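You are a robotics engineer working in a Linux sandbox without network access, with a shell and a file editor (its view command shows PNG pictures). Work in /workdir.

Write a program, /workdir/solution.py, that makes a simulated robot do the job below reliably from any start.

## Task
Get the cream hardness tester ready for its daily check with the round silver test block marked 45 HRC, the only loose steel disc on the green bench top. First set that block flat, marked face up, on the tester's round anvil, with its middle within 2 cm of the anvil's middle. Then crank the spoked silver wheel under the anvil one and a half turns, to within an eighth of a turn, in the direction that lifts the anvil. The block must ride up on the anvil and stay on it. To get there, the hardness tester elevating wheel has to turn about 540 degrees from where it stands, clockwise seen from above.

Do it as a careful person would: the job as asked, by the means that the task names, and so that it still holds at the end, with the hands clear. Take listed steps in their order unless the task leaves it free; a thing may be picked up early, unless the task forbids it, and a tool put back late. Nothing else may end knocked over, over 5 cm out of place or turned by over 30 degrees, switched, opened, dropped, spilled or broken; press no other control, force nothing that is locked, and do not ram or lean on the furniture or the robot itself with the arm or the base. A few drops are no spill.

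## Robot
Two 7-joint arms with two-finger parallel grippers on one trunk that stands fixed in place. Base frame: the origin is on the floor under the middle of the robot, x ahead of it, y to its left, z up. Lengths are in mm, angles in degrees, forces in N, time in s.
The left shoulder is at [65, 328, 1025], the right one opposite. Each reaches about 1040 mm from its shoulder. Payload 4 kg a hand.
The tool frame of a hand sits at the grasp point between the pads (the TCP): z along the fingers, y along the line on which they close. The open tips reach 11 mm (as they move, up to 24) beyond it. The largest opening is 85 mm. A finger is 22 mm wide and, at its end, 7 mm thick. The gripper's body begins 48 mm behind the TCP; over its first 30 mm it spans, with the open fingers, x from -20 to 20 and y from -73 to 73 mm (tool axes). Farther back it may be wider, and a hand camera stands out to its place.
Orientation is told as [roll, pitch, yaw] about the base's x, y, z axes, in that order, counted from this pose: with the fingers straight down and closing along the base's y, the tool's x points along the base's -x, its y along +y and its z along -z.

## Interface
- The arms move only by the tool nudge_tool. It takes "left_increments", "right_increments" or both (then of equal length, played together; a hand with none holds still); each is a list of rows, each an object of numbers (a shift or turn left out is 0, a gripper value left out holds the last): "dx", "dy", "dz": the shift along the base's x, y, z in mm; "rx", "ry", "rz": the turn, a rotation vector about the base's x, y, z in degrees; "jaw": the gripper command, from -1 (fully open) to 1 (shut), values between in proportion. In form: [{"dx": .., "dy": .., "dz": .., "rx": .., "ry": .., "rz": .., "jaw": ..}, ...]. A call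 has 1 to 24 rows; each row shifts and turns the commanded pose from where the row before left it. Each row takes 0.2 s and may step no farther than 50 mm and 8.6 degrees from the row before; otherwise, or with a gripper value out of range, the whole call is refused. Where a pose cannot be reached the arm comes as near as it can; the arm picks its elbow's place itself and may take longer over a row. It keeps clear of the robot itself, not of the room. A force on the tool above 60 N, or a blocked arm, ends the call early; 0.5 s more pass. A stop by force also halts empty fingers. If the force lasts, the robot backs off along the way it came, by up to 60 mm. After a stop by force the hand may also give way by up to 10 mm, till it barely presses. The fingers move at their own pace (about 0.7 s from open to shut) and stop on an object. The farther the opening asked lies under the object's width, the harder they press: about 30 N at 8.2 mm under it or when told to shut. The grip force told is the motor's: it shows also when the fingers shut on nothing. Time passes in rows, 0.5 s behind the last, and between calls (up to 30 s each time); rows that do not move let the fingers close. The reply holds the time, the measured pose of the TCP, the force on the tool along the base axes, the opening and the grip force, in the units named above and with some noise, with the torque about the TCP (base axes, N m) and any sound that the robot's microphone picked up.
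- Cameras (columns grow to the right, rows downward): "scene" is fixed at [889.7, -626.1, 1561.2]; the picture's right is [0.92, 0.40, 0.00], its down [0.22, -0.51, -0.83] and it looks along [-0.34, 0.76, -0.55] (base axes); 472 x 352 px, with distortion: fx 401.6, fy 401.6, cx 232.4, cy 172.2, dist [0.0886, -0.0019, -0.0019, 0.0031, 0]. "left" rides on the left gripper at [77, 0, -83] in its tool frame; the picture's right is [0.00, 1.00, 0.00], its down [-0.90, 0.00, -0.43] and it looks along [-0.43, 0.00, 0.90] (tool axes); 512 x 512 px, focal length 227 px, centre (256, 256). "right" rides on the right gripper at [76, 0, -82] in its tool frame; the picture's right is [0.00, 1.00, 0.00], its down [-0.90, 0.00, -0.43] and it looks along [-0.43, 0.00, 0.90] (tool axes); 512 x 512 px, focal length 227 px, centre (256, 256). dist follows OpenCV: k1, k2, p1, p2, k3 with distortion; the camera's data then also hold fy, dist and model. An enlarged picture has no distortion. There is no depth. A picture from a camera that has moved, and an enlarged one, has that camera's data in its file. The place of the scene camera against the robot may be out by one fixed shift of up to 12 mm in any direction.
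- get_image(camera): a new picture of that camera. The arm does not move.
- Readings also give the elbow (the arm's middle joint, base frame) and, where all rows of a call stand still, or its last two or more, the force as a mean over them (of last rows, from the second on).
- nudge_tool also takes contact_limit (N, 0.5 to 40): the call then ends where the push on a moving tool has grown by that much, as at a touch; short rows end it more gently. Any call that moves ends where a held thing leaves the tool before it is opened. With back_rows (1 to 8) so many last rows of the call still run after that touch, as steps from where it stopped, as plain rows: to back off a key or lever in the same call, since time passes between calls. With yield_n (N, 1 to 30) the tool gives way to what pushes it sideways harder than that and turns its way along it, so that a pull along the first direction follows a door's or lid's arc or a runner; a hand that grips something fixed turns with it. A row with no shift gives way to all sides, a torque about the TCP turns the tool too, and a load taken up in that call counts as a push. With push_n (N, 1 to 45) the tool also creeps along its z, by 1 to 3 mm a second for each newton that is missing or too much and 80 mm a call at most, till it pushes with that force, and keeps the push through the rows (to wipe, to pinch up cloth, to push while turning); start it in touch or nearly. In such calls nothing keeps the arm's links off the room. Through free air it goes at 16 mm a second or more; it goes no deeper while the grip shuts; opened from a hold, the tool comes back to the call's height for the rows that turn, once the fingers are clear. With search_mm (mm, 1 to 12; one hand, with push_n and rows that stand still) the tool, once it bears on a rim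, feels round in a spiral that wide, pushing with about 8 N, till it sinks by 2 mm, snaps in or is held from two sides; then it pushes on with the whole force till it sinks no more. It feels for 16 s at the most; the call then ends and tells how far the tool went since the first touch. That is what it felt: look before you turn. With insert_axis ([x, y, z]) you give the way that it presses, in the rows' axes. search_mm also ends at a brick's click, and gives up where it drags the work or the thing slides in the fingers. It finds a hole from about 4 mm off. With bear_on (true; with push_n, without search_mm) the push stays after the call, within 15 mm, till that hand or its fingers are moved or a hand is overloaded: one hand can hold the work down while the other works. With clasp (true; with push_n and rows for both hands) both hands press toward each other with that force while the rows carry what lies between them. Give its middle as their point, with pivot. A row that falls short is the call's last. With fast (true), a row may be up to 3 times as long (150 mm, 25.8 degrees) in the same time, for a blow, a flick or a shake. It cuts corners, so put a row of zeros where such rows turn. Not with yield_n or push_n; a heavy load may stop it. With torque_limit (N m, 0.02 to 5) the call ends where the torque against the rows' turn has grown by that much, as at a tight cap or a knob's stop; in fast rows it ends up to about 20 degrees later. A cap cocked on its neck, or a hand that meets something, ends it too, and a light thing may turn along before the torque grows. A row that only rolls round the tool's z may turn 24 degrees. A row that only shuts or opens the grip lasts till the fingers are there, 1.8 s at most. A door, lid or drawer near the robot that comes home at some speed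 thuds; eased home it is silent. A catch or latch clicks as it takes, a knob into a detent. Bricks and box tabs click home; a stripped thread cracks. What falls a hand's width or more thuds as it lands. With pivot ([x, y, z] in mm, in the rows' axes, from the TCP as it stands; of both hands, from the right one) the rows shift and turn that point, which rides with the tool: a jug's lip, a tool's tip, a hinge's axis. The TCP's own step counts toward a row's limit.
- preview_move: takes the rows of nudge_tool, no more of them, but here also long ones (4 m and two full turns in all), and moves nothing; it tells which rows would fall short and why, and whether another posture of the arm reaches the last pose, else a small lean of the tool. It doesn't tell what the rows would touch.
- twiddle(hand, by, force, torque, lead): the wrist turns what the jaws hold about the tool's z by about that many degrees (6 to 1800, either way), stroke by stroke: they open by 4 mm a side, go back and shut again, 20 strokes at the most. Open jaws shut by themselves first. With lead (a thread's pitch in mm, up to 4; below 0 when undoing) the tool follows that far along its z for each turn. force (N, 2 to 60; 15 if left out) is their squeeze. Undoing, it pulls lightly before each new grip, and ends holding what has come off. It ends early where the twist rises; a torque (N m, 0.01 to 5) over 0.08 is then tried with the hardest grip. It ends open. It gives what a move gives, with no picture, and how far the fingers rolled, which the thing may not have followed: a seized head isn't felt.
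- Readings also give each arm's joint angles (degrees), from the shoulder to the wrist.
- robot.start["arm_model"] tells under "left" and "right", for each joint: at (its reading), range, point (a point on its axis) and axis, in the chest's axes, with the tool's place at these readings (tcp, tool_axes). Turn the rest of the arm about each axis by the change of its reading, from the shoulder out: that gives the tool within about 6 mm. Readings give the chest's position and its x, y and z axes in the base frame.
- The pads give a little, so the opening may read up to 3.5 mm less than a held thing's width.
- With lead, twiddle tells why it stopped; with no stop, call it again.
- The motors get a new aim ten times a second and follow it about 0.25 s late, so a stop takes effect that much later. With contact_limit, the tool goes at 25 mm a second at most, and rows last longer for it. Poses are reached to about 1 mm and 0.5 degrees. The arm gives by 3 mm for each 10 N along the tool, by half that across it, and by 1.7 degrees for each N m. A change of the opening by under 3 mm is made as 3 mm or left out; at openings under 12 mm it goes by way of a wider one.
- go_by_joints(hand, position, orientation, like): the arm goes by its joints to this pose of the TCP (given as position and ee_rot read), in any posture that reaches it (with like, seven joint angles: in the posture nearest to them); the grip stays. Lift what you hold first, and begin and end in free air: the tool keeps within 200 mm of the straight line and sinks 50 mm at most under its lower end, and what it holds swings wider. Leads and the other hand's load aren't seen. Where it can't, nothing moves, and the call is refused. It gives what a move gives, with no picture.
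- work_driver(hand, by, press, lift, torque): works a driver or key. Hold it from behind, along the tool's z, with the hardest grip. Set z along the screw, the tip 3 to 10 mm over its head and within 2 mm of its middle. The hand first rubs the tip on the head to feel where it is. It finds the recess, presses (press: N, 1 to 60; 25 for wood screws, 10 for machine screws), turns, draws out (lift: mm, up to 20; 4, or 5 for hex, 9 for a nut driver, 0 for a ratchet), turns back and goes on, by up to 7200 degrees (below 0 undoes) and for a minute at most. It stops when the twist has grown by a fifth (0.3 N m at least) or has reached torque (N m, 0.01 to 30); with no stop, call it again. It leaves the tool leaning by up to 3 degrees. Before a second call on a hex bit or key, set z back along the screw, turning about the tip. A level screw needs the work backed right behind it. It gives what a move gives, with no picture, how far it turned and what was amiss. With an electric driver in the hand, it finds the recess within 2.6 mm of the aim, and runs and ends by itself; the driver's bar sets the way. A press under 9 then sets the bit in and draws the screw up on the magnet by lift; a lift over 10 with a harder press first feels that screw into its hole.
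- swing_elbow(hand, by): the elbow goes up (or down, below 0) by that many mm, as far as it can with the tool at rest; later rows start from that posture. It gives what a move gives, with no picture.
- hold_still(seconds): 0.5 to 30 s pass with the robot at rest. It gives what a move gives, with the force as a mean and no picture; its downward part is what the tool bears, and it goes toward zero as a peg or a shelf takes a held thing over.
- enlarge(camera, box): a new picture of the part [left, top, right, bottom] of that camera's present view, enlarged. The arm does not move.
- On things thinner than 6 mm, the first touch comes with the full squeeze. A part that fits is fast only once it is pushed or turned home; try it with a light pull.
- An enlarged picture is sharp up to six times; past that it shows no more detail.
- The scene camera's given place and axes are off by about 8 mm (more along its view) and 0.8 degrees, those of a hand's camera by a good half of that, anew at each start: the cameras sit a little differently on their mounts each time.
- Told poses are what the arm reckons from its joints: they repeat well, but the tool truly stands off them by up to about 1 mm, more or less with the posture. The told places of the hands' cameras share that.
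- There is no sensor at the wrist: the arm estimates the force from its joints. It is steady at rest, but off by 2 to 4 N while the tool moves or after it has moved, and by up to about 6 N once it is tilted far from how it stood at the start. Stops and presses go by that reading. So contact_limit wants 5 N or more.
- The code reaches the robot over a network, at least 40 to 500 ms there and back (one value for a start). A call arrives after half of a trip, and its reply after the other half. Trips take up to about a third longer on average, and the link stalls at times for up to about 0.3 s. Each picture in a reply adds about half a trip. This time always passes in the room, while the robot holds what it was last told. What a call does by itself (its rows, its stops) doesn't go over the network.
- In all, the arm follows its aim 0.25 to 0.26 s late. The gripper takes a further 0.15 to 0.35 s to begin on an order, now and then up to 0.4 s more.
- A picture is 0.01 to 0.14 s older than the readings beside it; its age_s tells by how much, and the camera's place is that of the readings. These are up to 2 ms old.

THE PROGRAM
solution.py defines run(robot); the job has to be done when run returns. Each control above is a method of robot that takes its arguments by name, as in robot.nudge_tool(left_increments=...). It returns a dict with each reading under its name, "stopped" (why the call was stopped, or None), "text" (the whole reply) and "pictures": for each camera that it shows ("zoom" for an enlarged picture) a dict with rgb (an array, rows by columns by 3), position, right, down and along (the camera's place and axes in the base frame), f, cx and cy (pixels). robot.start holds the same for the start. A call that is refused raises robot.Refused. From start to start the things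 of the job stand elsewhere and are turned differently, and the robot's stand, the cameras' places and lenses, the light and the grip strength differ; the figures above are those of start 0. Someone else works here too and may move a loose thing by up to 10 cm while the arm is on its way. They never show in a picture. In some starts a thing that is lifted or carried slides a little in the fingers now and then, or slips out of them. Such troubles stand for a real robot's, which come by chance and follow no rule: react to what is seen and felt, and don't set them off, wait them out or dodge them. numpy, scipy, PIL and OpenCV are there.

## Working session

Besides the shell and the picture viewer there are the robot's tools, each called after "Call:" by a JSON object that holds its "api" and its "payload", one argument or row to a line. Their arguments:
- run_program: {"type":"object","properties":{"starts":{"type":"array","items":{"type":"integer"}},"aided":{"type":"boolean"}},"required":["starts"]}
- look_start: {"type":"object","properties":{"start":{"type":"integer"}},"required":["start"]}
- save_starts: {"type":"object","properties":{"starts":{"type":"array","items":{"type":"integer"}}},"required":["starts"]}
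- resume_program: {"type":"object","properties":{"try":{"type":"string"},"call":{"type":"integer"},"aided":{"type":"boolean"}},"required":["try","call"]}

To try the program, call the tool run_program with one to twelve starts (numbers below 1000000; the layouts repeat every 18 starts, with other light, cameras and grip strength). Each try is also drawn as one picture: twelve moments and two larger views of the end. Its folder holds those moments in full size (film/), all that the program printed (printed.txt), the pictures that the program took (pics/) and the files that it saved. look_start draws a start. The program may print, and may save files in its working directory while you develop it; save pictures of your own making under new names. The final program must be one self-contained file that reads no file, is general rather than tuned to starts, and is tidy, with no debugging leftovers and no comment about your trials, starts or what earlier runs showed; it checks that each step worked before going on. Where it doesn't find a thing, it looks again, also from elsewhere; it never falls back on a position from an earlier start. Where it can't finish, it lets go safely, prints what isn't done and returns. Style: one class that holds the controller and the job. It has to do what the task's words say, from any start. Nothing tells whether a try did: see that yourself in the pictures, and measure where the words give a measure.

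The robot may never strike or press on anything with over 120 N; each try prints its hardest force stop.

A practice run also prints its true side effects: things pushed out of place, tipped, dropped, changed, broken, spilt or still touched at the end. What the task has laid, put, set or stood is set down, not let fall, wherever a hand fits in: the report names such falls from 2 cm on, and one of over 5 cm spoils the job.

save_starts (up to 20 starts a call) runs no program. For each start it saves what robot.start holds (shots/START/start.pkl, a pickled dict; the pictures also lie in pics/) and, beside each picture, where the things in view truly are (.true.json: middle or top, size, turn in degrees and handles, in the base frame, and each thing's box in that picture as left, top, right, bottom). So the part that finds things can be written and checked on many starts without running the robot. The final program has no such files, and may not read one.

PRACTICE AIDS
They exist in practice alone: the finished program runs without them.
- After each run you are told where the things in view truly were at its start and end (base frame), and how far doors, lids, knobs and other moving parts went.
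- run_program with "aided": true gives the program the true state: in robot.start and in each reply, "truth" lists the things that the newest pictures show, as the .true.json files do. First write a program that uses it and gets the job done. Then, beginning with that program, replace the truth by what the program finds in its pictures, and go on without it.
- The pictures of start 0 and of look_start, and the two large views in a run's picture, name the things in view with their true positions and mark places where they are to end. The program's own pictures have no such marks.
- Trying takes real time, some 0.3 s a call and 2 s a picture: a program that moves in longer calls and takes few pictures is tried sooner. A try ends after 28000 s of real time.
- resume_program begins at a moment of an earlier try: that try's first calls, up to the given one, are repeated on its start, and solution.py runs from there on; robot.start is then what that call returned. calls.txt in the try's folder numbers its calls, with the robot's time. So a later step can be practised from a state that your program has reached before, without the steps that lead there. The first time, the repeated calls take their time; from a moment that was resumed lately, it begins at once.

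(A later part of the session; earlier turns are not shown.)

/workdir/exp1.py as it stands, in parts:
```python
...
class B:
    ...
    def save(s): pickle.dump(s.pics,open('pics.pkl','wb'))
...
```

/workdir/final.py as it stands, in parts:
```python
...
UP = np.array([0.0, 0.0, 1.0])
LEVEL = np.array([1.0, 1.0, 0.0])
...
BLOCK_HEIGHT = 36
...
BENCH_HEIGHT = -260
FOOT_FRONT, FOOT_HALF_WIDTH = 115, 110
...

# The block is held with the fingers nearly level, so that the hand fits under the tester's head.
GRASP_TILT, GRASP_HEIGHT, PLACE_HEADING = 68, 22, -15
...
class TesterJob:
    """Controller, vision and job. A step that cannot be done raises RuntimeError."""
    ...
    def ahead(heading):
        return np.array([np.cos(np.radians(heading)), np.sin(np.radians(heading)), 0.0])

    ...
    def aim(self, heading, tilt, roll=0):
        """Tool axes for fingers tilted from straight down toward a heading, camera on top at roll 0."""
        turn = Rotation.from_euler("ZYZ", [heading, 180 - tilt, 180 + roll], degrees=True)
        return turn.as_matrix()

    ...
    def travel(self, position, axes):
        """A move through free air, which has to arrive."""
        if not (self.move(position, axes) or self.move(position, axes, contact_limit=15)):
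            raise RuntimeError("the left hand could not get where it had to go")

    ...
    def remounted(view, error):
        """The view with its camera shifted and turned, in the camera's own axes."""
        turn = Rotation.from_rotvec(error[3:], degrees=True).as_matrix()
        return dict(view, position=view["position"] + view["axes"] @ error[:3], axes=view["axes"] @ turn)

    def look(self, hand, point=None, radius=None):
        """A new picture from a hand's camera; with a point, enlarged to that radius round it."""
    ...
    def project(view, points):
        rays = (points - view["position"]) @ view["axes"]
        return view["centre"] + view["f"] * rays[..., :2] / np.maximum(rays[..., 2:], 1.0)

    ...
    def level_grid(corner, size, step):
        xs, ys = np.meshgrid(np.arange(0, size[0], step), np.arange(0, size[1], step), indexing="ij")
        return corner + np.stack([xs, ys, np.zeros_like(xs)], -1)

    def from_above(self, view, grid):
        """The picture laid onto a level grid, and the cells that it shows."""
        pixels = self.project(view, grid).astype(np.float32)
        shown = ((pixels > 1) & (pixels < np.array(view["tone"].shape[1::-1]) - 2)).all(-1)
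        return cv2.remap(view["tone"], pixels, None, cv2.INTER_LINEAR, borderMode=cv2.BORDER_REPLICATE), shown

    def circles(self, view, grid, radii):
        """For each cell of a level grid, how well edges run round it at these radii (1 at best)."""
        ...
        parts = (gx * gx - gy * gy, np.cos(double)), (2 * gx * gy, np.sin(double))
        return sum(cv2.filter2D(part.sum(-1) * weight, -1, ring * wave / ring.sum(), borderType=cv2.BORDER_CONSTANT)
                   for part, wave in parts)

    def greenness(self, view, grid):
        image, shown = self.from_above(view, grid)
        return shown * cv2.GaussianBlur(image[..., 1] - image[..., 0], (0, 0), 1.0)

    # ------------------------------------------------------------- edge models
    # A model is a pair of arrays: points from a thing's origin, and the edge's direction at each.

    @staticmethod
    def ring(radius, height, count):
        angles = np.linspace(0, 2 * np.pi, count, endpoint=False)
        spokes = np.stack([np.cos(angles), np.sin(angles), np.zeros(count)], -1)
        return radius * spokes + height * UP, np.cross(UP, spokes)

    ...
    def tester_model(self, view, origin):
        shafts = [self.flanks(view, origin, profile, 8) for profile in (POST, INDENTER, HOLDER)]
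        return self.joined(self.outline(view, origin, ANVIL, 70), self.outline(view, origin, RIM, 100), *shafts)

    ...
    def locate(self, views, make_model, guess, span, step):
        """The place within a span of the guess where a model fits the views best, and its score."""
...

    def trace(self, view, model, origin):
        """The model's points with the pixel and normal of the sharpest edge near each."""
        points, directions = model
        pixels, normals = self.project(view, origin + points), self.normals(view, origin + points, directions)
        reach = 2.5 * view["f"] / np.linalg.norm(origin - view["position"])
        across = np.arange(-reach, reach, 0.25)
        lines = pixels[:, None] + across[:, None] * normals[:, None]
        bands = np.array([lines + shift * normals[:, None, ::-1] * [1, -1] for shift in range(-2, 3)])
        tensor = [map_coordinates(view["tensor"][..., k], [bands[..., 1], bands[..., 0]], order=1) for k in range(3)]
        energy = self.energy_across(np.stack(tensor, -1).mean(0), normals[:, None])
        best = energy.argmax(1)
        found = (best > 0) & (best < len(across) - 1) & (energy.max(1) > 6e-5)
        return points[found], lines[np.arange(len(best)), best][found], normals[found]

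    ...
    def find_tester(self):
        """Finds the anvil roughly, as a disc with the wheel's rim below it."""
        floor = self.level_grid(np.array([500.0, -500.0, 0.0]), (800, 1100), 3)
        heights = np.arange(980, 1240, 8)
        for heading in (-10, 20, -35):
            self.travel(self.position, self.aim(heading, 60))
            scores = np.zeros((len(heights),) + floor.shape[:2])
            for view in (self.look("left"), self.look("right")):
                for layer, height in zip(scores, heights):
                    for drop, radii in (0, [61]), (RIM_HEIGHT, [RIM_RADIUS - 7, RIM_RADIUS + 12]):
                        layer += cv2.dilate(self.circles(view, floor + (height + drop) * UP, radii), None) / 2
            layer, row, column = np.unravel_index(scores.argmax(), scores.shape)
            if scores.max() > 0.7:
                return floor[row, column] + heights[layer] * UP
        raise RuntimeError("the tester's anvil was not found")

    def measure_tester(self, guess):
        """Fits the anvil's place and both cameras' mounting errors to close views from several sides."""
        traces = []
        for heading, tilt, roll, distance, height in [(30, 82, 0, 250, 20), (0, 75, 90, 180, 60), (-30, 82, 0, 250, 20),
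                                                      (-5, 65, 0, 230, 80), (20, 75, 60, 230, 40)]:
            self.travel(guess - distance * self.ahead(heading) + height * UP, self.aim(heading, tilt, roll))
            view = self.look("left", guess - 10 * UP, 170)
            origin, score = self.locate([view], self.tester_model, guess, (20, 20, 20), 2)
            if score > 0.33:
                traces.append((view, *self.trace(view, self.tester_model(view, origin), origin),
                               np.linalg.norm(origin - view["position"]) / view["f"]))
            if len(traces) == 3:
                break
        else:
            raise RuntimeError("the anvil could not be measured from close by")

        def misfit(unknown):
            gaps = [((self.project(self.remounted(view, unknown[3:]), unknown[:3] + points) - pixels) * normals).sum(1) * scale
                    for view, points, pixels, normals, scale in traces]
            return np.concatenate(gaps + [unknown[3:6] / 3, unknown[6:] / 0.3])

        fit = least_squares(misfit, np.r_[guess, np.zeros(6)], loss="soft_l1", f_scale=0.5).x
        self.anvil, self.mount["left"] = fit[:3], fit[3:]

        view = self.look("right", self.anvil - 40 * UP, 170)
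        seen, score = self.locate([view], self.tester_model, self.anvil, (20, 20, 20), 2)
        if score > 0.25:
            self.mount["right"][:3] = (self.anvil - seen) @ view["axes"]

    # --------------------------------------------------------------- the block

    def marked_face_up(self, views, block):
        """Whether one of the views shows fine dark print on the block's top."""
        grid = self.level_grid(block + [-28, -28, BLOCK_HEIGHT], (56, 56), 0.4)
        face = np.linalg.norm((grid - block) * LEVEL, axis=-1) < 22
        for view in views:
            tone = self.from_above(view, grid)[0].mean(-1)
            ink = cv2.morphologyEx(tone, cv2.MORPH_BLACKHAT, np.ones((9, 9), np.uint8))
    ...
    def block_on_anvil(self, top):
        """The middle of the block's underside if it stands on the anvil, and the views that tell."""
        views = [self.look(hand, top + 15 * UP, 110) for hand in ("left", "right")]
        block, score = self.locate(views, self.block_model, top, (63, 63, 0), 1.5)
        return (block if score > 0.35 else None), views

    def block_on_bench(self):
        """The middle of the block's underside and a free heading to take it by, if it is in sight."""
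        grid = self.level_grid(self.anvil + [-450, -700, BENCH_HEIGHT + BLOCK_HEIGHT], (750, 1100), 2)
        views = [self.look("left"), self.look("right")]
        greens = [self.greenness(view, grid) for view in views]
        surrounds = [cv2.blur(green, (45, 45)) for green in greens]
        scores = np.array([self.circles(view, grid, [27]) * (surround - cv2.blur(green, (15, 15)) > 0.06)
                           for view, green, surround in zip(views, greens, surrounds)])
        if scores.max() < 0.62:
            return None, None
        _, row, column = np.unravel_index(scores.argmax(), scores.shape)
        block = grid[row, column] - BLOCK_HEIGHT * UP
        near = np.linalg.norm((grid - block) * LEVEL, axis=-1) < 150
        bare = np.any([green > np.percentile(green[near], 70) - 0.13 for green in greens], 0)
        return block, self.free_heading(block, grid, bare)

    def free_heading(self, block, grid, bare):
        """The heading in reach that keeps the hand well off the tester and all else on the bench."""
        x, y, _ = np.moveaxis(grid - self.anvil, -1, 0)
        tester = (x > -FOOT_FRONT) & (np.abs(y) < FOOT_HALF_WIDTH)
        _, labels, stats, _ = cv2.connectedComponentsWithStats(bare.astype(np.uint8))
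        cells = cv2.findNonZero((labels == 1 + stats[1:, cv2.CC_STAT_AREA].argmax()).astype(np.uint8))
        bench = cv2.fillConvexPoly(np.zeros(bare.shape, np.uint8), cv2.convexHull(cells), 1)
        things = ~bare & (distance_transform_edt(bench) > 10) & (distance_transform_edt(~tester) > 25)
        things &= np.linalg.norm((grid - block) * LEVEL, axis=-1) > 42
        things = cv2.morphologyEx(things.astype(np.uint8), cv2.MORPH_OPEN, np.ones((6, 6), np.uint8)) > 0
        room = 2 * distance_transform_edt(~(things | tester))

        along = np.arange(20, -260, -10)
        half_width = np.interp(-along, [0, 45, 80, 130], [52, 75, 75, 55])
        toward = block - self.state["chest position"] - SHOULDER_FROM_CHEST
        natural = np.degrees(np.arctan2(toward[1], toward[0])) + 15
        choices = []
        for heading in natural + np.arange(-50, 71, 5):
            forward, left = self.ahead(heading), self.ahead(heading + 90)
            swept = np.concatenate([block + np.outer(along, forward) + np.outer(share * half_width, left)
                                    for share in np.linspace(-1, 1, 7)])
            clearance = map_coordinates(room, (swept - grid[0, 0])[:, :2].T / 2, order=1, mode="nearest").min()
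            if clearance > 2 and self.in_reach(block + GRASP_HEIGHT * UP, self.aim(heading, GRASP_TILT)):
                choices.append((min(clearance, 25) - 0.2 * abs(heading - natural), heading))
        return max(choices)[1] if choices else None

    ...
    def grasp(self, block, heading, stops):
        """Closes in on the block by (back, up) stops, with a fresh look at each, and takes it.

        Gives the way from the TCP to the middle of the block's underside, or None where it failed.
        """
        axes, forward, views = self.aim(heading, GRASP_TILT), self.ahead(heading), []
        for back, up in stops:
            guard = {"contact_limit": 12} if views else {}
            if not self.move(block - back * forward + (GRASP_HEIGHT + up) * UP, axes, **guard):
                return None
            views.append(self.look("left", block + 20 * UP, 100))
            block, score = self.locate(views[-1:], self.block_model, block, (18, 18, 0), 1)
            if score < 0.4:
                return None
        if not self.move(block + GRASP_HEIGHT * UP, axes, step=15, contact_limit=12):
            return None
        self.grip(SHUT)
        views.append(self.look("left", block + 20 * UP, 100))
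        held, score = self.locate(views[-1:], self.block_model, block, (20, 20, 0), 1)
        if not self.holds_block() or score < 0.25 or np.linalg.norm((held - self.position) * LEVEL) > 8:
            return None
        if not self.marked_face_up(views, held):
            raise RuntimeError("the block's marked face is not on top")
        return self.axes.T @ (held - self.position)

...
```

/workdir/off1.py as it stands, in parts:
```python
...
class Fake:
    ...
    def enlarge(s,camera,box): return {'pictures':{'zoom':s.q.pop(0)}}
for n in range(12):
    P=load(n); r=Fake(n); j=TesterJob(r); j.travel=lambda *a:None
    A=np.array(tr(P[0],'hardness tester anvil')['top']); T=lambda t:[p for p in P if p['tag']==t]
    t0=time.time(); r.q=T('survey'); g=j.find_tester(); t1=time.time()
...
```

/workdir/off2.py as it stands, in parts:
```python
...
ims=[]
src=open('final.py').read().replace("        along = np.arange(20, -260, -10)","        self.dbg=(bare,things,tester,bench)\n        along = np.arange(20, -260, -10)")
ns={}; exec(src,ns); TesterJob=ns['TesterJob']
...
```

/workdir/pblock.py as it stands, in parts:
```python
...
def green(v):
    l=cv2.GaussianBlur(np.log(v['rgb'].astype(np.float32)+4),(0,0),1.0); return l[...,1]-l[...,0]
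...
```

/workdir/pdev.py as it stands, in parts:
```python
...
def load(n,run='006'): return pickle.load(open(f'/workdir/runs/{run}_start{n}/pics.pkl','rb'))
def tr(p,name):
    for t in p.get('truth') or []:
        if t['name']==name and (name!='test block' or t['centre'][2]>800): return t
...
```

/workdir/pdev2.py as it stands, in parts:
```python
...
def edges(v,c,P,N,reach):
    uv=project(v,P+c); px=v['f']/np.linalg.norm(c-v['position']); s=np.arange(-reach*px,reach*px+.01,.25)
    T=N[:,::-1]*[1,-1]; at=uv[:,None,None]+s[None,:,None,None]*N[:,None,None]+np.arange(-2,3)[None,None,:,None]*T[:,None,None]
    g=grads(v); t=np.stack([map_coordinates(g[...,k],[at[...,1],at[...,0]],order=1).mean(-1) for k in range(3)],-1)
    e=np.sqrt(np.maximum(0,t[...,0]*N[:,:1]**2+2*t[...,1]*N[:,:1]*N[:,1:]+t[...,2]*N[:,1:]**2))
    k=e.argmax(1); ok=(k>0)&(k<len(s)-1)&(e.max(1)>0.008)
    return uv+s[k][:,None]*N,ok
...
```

View /workdir/view/m.png

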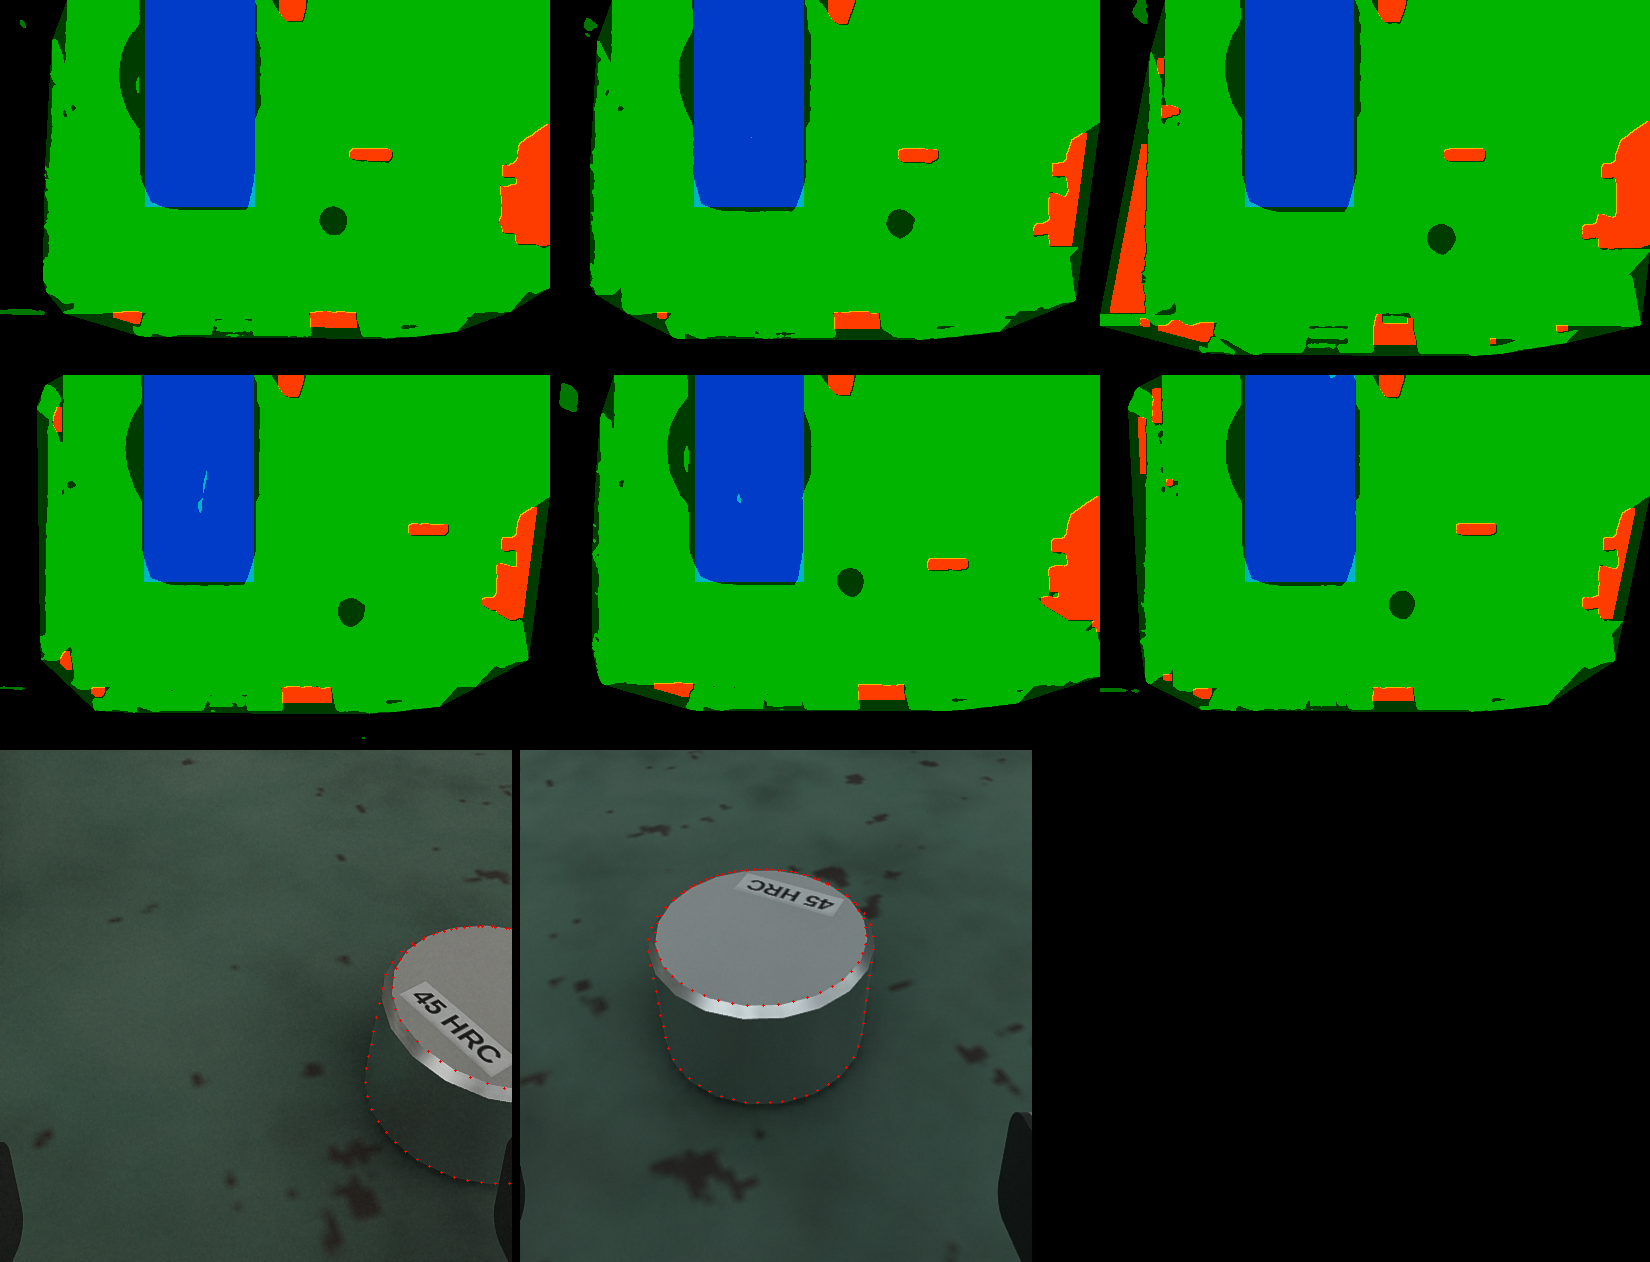

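```bash
cd /workdir && python3 - <<'E'
s=open('final.py').read()
s=s.replace("""            layer, row, column = np.unravel_index(scores.argmax(), scores.shape)
            if scores.max() > 0.7:
                return floor[row, column] + heights[layer] * UP
""","""            if scores.max() > 0.7:
                layers, rows, columns = np.nonzero(scores > 0.88 * scores.max())
                return np.median(floor[rows, columns] + np.outer(heights[layers], UP), 0)
""")
a=s.index("    def measure_tester"); b=s.index("    # --------------------------------------------------------------- the block")
s=s[:a]+'''    def fit_tester(self, views, traces, guess):
        """The anvil's place and the camera's mounting error that agree best with the traced edges."""
        def misfit(unknown):
            gaps = [unknown[3:6] / 3, unknown[6:] / 0.3]
            for view, (points, pixels, normals) in zip(views, traces):
                expected = self.project(self.remounted(view, unknown[3:]), unknown[:3] + points)
                gaps.append(((expected - pixels) * normals).sum(1) * np.linalg.norm(guess - view["position"]) / view["f"])
            return np.concatenate(gaps)

        fit = least_squares(misfit, np.r_[guess, np.zeros(6)], loss="soft_l1", f_scale=0.5).x
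        return fit[:3], fit[3:]

    def measure_tester(self, guess):
        """Measures the anvil's place, and how both cameras sit on their mounts, from close views."""
        views, traces = [], []
        for heading, tilt, roll, distance, height in TESTER_VIEWS:
            self.travel(guess - distance * self.ahead(heading) + height * UP, self.aim(heading, tilt, roll))
            view = self.look("left", guess - 10 * UP, 170)
            origin, score = self.locate([view], self.tester_model, guess, (26, 26, 26), 2)
            if score > 0.35:
                views.append(view)
                traces.append(self.trace(view, origin))
            if len(views) == 3:
                break
        else:
            raise RuntimeError("the anvil could not be measured from close by")
        anvil, mount = self.fit_tester(views, traces, guess)
        traces = [self.trace(self.remounted(view, mount), anvil) for view in views]
        self.anvil, self.mount["left"] = self.fit_tester(views, traces, anvil)

        view = self.look("right", self.anvil - 40 * UP, 170)
        seen, score = self.locate([view], self.tester_model, self.anvil, (20, 20, 20), 2)
        if score > 0.25:
            self.mount["right"][:3] = (self.anvil - seen) @ view["axes"]

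'''+s[b:]
s=s.replace('''    def trace(self, view, model, origin):
        """The model's points with the pixel and normal of the sharpest edge near each."""
        points, directions = model
''','''    def trace(self, view, origin):
        """Points of the tester's model, with the pixel and normal of the sharpest edge near each."""
        points, directions = self.tester_model(view, origin)
''')
s=s.replace('''# The block is held''','''# Close views of the tester, as heading, tilt, roll, distance and height; three good ones are needed.
TESTER_VIEWS = [(30, 82, 0, 250, 20), (0, 75, 90, 180, 60), (-30, 82, 0, 250, 20),
                (-5, 65, 0, 230, 80), (20, 75, 60, 230, 40)]

# The block is held''')
s=s.replace("bare = np.any([green > np.percentile(green[near], 70) - 0.13 for green in greens], 0)","bare = np.any([np.abs(green - np.percentile(green[near], 70)) < 0.13 for green in greens], 0)")
s=s.replace("if score < 0.4:\n                return None","if score < 0.55:\n                return None").replace("score < 0.25 or","score < 0.45 or").replace("(block if score > 0.35 else None)","(block if score > 0.5 else None)")
open('final.py','w').write(s)
E
python3 off1.py | cut -c1-200; cat final.py debug_tail.py > solution.py
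```

```text
0 [  7.  -8. -10.] [ 0.1 -1.3  0.6] [ -7.5   0.5 -11.4] blk [-4.9 -0.3  0.6] h -59 t 2.1 1.6 0.1 near [ 0.8 -0.5] 0.84 True held [0.8 0.5] 0.89 True placed [ 3.4 -0.6] 0.84 True cal [-36.6   3.4] 0.42
1 [ 4.  1. -2.] [-0.4 -1.7  0.3] [-3.8  6.2 -1.6] blk [-4.4  1.3  0.3] h -19 t 2.1 1.6 0.1 near [-0.2 -2.2] 0.45 True held [ 0.2 -2.2] 0.85 True placed [-1.2 -1. ] 0.83 True cal [-42.2 -12. ] 0.35 Fal
2 [  1.    4.5 -10. ] [-0.9  1.6 -1. ] [  1.9   3.8 -13.3] blk [-1.9  3.6 -1. ] h -48 t 2.1 1.6 0.1 near [-0.5  1.2] 0.89 True held [-1.2  0.8] 0.87 True placed [-0.6  0.8] 0.83 True cal [-11.1  64.8]
3 [ 7. -2. -2.] [ 2.2 -1.8  0.6] [ 0.9  3.  -9. ] blk [-1.8  0.2  0.6] h -43 t 2.1 1.5 0.1 near [ 2.8 -1.8] 0.85 True held [ 2.8 -1.8] 0.88 True cal [-36.  -1.] 0.41 False wheel -1 0.47
4 [  7.  -7. -10.] [-0.9 -0.8 -0.1] [-15.1  -1.4   0.3] blk [-5.9  1.2 -0.1] h -46 t 2.2 1.6 0.1 near [ 0.2 -0.5] 0.85 True held [-0.8 -0.5] 0.80 True cal [-42.7  -4.5] 0.34 False wheel 1 0.51
5 [-2.  3. -2.] [-1.4 -0.3 -0.1] [ 6.1  2.6 -4.9] blk [-3.4  0.7 -0.1] h -63 t 2.1 1.6 0.1 near [-0.5 -0.5] 0.85 True held [-0.5  0.5] 0.93 True placed [-1.6  1. ] 0.77 True cal [-39.6   1.5] 0.42 Fal
6 [  5.   0. -10.] [ 0.   0.8 -0.1] [-2.3 -4.8 -4.6] blk [-3.   1.8 -0.1] h -65 t 2.1 1.5 0.1 near [-1.8  0.2] 0.84 True held [-0.5  0.2] 0.88 True placed [-0.2  1.1] 0.81 True cal [-39.2 -11.4] 0.38 
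7 [1. 3. 6.] [1.6 0.3 1.5] [-1.   3.   6.3] blk [-1.4  1.3  1.5] h -35 t 2.1 1.6 0.1 near [3.2 0.2] 0.88 True held [2.5 0.8] 0.92 True placed [ 4.9 -1. ] 0.77 True cal [-17.6  59. ] 0.34 False wheel 1
8 [-2.  -1.5  6. ] [-0.2 -1.7  0.3] [-1.4  0.1  7.9] blk [-3.2  0.3  0.3] h -31 t 2.1 1.6 0.1 near [ 0.8 -1.8] 0.84 True held [ 0.2 -1.5] 0.85 True placed [15.1 -6. ] 0.76 True cal [-15.4  63. ] 0.33 
9 [ 8.  6. -2.] [-0.3 -0.3  1.3] [-5.2  0.3 -1.3] blk [-4.3  1.7  1.3] h -67 t 2.0 1.5 0.1 near [ 0.5 -0.8] 0.86 True held [-0.2 -0.5] 0.87 True placed [ 1.  -1.6] 0.84 True cal [-23.   48.4] 0.34 Fal
10 [-5. -2.  6.] [ 0.7 -2.1  0.2] [2.4 3.9 5.1] blk [-3.3 -0.1  0.2] h -38 t 2.0 1.5 0.1 near [ 1.5 -1.8] 0.88 True held [ 1.2 -1.5] 0.89 True placed [-0.6  0.1] 0.83 True cal [-38.1  -2.4] 0.40 False
11 [ 13.   3. -18.] [ 0.9  1.7 -0.1] [ -5.3  -3.2 -17. ] blk [-1.1 -0.3 -0.1] h -70 t 2.1 1.5 0.1 near [1.5 1.5] 0.87 True held [0.8 2.2] 0.92 True placed [1.1 2. ] 0.83 True cal [-39.9  -1. ] 0.42 Fa
```

```bash
cd /workdir && cat > off2.py <<'E'
exec(open('off1.py').read().split('for n in range(12)')[0])
from PIL import Image
ims=[]
src=open('final.py').read().replace("        along = np.arange(20, -260, -10)","        self.dbg=(bare,things,tester,bench)\n        along = np.arange(20, -260, -10)")
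ns={}; exec(src,ns); TesterJob=ns['TesterJob']
for n in range(12):
    P=load(n); r=Fake(n); j=TesterJob(r); j.travel=lambda *a:None
    A=np.array(tr(P[0],'hardness tester anvil')['top']); T=lambda t:[p for p in P if p['tag']==t]
    r.q=T('cal')+T('obs'); j.measure_tester(A)
    r.q=T('survey'); b,h=j.block_on_bench(); bare,things,tester,bench=j.dbg; print(n,h)
    im=np.stack([things*255,bare*120+bench*60,tester*200],-1).astype(np.uint8)[::-2,::-2]; ims.append(im)
Image.fromarray(np.vstack([np.hstack(ims[i:i+4]) for i in (0,4,8)])).save('view/m.png')
E
python3 off2.py | tr '\n' ' '
```

```text
0 -58.6379213420428 1 -18.60323555014412 2 -48.23434374220948 3 -43.354250151504814 4 -46.304860418021676 5 -63.439198923195136 6 -64.55248578580873 7 -35.45346732939542 8 -31.329062558835044 9 -66.692602068618 10 -37.608718594575016 11 -69.75973411303144 
```

View /workdir/view/m.png

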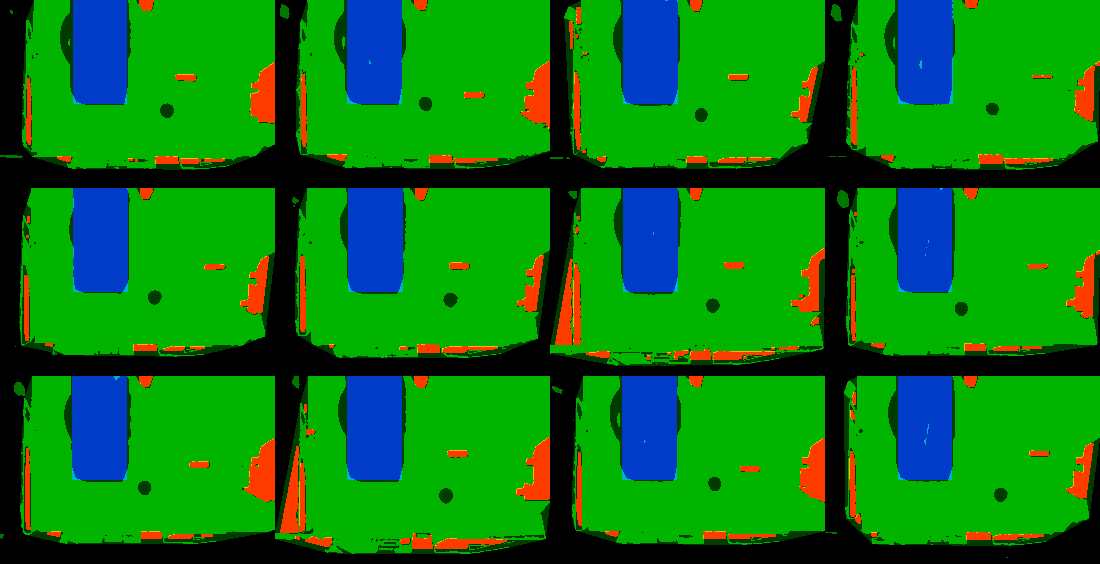

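```bash
cd /workdir && python3 - <<'E'
s=open('final.py').read()
a=s.index("    def greenness"); b=s.index("    # ------------------------------------------------------------- edge models")
s=s[:a]+'''    def like_colour(self, view, grid, sample):
        """The cells of a level grid that have the colour which prevails in the sample cells."""
        image, shown = self.from_above(view, grid)
        hue = cv2.GaussianBlur(image[..., [1]] - image[..., [0, 2]], (0, 0), 1.0)
        if not (sample & shown).any():
            return np.zeros_like(shown)
        return shown & (np.linalg.norm(hue - np.median(hue[sample & shown], 0), axis=-1) < 0.13)

'''+s[b:]
a=s.index("    def block_on_bench"); b=s.index("        along = np.arange(20, -260, -10)")
s=s[:a]+'''    def block_on_bench(self):
        """The middle of the block's underside and a free heading to take it by, if it is in sight."""
        grid = self.level_grid(self.anvil + [-450, -700, BENCH_HEIGHT + BLOCK_HEIGHT], (750, 1100), 2)
        x, y, _ = np.moveaxis(grid - self.anvil, -1, 0)
        from_tester = 2 * distance_transform_edt((x < -FOOT_FRONT) | (np.abs(y) > FOOT_HALF_WIDTH))
        bare, scores = [], []
        for view in (self.look("left"), self.look("right")):
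            bare.append(self.like_colour(view, grid, (from_tester > 30) & (from_tester < 150)))
            contrast = cv2.blur(1.0 * bare[-1], (45, 45)) - cv2.blur(1.0 * bare[-1], (15, 15))
            scores.append(self.circles(view, grid, [27]) * (contrast > 0.15))
        scores = np.max(scores, 0)
        if scores.max() < 0.62:
            return None, None
        block = grid[np.unravel_index(scores.argmax(), scores.shape)] - BLOCK_HEIGHT * UP
        things = self.things_on_bench(np.any(bare, 0)) & (from_tester > 30)
        things &= np.linalg.norm((grid - block) * LEVEL, axis=-1) > 42
        room = np.minimum(from_tester, 2 * distance_transform_edt(~things))
        return block, self.free_heading(block, room, grid[0, 0])

    @staticmethod
    def things_on_bench(bare):
        """The cells within the bench top's border that something covers."""
        square = np.ones((6, 6), np.uint8)
        patches = cv2.findContours(cv2.morphologyEx(bare.astype(np.uint8), cv2.MORPH_OPEN, square),
                                   cv2.RETR_EXTERNAL, cv2.CHAIN_APPROX_SIMPLE)[0]
        bench = cv2.fillConvexPoly(np.zeros(bare.shape, np.uint8), cv2.convexHull(max(patches, key=cv2.contourArea)), 1)
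        covered = ~bare & (distance_transform_edt(bench) > 12)
        return cv2.morphologyEx(covered.astype(np.uint8), cv2.MORPH_OPEN, square) > 0

    def free_heading(self, block, room, corner):
        """The heading in reach that keeps the hand's sweep well off all else, by a map of the free room."""
'''+s[b:]
s=s.replace("(swept - grid[0, 0])","(swept - corner)")
open('final.py','w').write(s)
t=open('off2.py').read()
t=t.replace('''"        along = np.arange(20, -260, -10)","        self.dbg=(bare,things,tester,bench)\\n        along = np.arange(20, -260, -10)"''','''"        return block, self.free_h","        self.dbg=(np.any(bare,0),things,from_tester==0,0)\\n        return block, self.free_h"''').replace("print(n,h)","print(n,round(h))")
open('off2.py','w').write(t)
E
python3 off2.py | tr '\n' ' '; cat final.py debug_tail.py > solution.py
```

```text
0 -19 1 -14 2 -18 3 -18 4 -21 5 -23 6 -20 7 -15 8 -16 9 -22 10 -18 11 -25 
```

View /workdir/view/m.png

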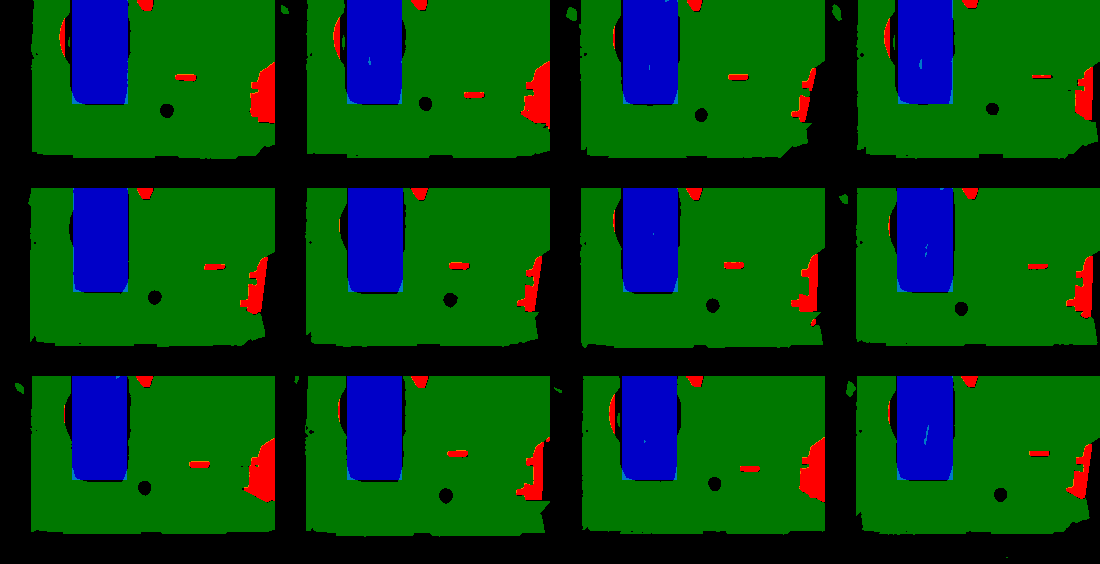

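Call:
{"api": "run_program", "payload": {
  "starts": [0,5],
  "aided": true
}}

```text
start 0: the program crashed; ended at 20 s after 3 calls; force stops 0; side effects: none; picture: runs/009_start0/film.png
truly, at the start (base frame, mm): test block middle [739.0, -117.0, 868.0], turned -43.0 degrees; hardness tester anvil top [880.0, 150.0, 1110.0], turned -90.0 degrees; hardness tester elevating wheel middle [875.0, 150.0, 991.0], turned to -0.0 degrees (shut 0.0, open 720.0)
truly, at the end (base frame, mm): test block middle [739.0, -117.0, 868.0], turned -43.0 degrees; hardness tester anvil top [880.0, 150.0, 1110.0], turned -90.0 degrees; hardness tester elevating wheel middle [875.0, 150.0, 991.0], turned to -0.0 degrees (shut 0.0, open 720.0); hardness tester indenter middle [880.0, 150.0, 1199.0], slid to -0.0 (shut 0.0, open 4.0); hardness tester anvil middle [880.0, 150.0, 1076.0], slid to -0.0 (shut 0.0, open 14.0)
truly, parts that move: hardness tester elevating wheel turns from 0 (shut) to 720 (open) degrees: -0 at the start, -0 to -0 on the way, -0 at the end; hardness tester indenter slides from 0 (shut) to 4 (open) mm: -0 at the start, -0 to -0 on the way, -0 at the end; hardness tester anvil slides from 0 (shut) to 14 (open) mm: -0 at the start, -0 to -0 on the way, -0 at the end
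Traceback (most recent call last):
  File "solution.py", line 653, in run
    try: job.run()
         ~~~~~~~^^
  File "solution.py", line 590, in run
    self.measure_tester(self.find_tester())
                        ~~~~~~~~~~~~~~~~^^
  File "solution.py", line 640, in f
    try: out = getattr(TesterJob, name)(self, *a, **k)
               ~~~~~~~~~~~~~~~~~~~~~~~~^^^^^^^^^^^^^^^
  File "solution.py", line 335, in find_tester
    self.travel(self.position, self.aim(heading, 60))
    ~~~~~~~~~~~^^^^^^^^^^^^^^^^^^^^^^^^^^^^^^^^^^^^^^
  File "solution.py", line 118, in travel
    if not (self.move(position, axes) or self.move(position, axes, contact_limit=15)):
            ~~~~~~~~~^^^^^^^^^^^^^^^^
  File "solution.py", line 114, in move
    return self.follow([(position, self.axes if axes is None else axes)], **options)
           ~~~~~~~~~~~^^^^^^^^^^^^^^^^^^^^^^^^^^^^^^^^^^^^^^^^^^^^^^^^^^^^^^^^^^^^^^
  File "solution.py", line 111, in follow
    return self.send(rows, **options) and np.linalg.norm(self.position - position) < 8
           ~~~~~~~~~^^^^^^^^^^^^^^^^^
  File "solution.py", line 621, in send
    ok = super().send(rows, **o); s = self.state; self.note(s)
                                                  ~~~~~~~~~^^^
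  File "solution.py", line 619, in note
    if t['name'] == 'hardness tester anvil': self.true['anvil'] = t['top']
                                                                  ~^^^^^^^
KeyError: 'top'

start 5: the program crashed; ended at 20 s after 3 calls; force stops 0; side effects: none; picture: runs/009_start5/film.png
truly, at the start (base frame, mm): test block middle [734.0, -201.0, 868.0], turned 143.0 degrees; hardness tester anvil top [880.0, 100.0, 1110.0], turned -90.0 degrees; hardness tester elevating wheel middle [874.0, 100.0, 991.0], turned to -0.0 degrees (shut 0.0, open 720.0)
truly, at the end (base frame, mm): test block middle [734.0, -201.0, 868.0], turned 143.0 degrees; hardness tester anvil top [880.0, 100.0, 1110.0], turned -90.0 degrees; hardness tester elevating wheel middle [874.0, 100.0, 991.0], turned to -0.0 degrees (shut 0.0, open 720.0); hardness tester indenter middle [880.0, 100.0, 1199.0], slid to -0.0 (shut 0.0, open 4.0); hardness tester anvil middle [880.0, 100.0, 1076.0], slid to -0.0 (shut 0.0, open 14.0)
truly, parts that move: hardness tester elevating wheel turns from 0 (shut) to 720 (open) degrees: -0 at the start, -0 to -0 on the way, -0 at the end; hardness tester indenter slides from 0 (shut) to 4 (open) mm: -0 at the start, -0 to -0 on the way, -0 at the end; hardness tester anvil slides from 0 (shut) to 14 (open) mm: -0 at the start, -0 to -0 on the way, -0 at the end
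Traceback (most recent call last):
  File "solution.py", line 653, in run
    try: job.run()
         ~~~~~~~^^
  File "solution.py", line 590, in run
    self.measure_tester(self.find_tester())
                        ~~~~~~~~~~~~~~~~^^
  File "solution.py", line 640, in f
    try: out = getattr(TesterJob, name)(self, *a, **k)
               ~~~~~~~~~~~~~~~~~~~~~~~~^^^^^^^^^^^^^^^
  File "solution.py", line 335, in find_tester
    self.travel(self.position, self.aim(heading, 60))
    ~~~~~~~~~~~^^^^^^^^^^^^^^^^^^^^^^^^^^^^^^^^^^^^^^
  File "solution.py", line 118, in travel
    if not (self.move(position, axes) or self.move(position, axes, contact_limit=15)):
            ~~~~~~~~~^^^^^^^^^^^^^^^^
  File "solution.py", line 114, in move
    return self.follow([(position, self.axes if axes is None else axes)], **options)
           ~~~~~~~~~~~^^^^^^^^^^^^^^^^^^^^^^^^^^^^^^^^^^^^^^^^^^^^^^^^^^^^^^^^^^^^^^
  File "solution.py", line 111, in follow
    return self.send(rows, **options) and np.linalg.norm(self.position - position) < 8
           ~~~~~~~~~^^^^^^^^^^^^^^^^^
  File "solution.py", line 621, in send
    ok = super().send(rows, **o); s = self.state; self.note(s)
                                                  ~~~~~~~~~^^^
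  File "solution.py", line 619, in note
    if t['name'] == 'hardness tester anvil': self.true['anvil'] = t['top']
                                                                  ~^^^^^^^
KeyError: 'top'
```

```bash
cd /workdir && sed -i "s/if t\['name'\] == 'hardness tester anvil': /if t['name'] == 'hardness tester anvil' and 'top' in t: /" debug_tail.py && cat final.py debug_tail.py > solution.py && wc -l final.py
```

```text
605 final.py
```

Call:
{"api": "run_program", "payload": {
  "starts": [0,5],
  "aided": true
}}

```text
start 0: the program ran to its end; ended at 410 s after 195 calls; force stops 0; side effects: none; picture: runs/010_start0/film.png
truly, at the start (base frame, mm): test block middle [739.0, -117.0, 868.0], turned -43.0 degrees; hardness tester anvil top [880.0, 150.0, 1110.0], turned -90.0 degrees; hardness tester elevating wheel middle [875.0, 150.0, 991.0], turned to -0.0 degrees (shut 0.0, open 720.0)
truly, at the end (base frame, mm): test block middle [879.0, 149.0, 1138.0], turned -58.0 degrees; hardness tester anvil top [880.0, 150.0, 1120.0], turned -90.0 degrees; hardness tester elevating wheel middle [886.0, 150.0, 991.0], turned to 539.7 degrees (shut 0.0, open 720.0); hardness tester indenter middle [880.0, 150.0, 1199.0], slid to -0.0 (shut 0.0, open 4.0); hardness tester anvil middle [880.0, 150.0, 1087.0], slid to 10.5 (shut 0.0, open 14.0)
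truly, parts that move: hardness tester elevating wheel turns from 0 (shut) to 720 (open) degrees: -0 at the start, -0 to 540 on the way, 539.7 at the end; hardness tester indenter slides from 0 (shut) to 4 (open) mm: -0 at the start, -0 to -0 on the way, -0 at the end; hardness tester anvil slides from 0 (shut) to 14 (open) mm: -0 at the start, -0 to 10.5 on the way, 10.5 at the end; hardness tester load lever turns from 0 (shut) to 70 (open) degrees: -0 at the start, -0 to -0 on the way, -0 at the end; testing bench blocks drawer slides from 0 (shut) to 360 (open) mm: 0 at the start, 0 to 0 on the way, 0 at the end; testing bench anvils drawer slides from 0 (shut) to 360 (open) mm: 0 at the start, 0 to 0 on the way, 0 at the end
Done 540.0 [-0.25 -0.25 10.5 ]

start 5: the program ran to its end; ended at 373 s after 186 calls; force stops 0; side effects: none; picture: runs/010_start5/film.png
truly, at the start (base frame, mm): test block middle [734.0, -201.0, 868.0], turned 143.0 degrees; hardness tester anvil top [880.0, 100.0, 1110.0], turned -90.0 degrees; hardness tester elevating wheel middle [874.0, 100.0, 991.0], turned to -0.0 degrees (shut 0.0, open 720.0)
truly, at the end (base frame, mm): test block middle [881.0, 101.0, 1138.0], turned 141.0 degrees; hardness tester anvil top [880.0, 100.0, 1120.0], turned -90.0 degrees; hardness tester elevating wheel middle [886.0, 100.0, 991.0], turned to 537.6 degrees (shut 0.0, open 720.0); hardness tester indenter middle [880.0, 100.0, 1199.0], slid to -0.0 (shut 0.0, open 4.0); hardness tester anvil middle [880.0, 100.0, 1087.0], slid to 10.5 (shut 0.0, open 14.0)
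truly, parts that move: hardness tester elevating wheel turns from 0 (shut) to 720 (open) degrees: -0 at the start, -0 to 537.9 on the way, 537.6 at the end; hardness tester indenter slides from 0 (shut) to 4 (open) mm: -0 at the start, -0 to -0 on the way, -0 at the end; hardness tester anvil slides from 0 (shut) to 14 (open) mm: -0 at the start, -0 to 10.5 on the way, 10.5 at the end; hardness tester load lever turns from 0 (shut) to 70 (open) degrees: -0 at the start, -0 to -0 on the way, -0 at the end; testing bench blocks drawer slides from 0 (shut) to 360 (open) mm: 0 at the start, 0 to 0 on the way, 0 at the end; testing bench anvils drawer slides from 0 (shut) to 360 (open) mm: 0 at the start, 0 to 0 on the way, 0 at the end
Done 537.0 [ 1.25  1.75 10.5 ]
```

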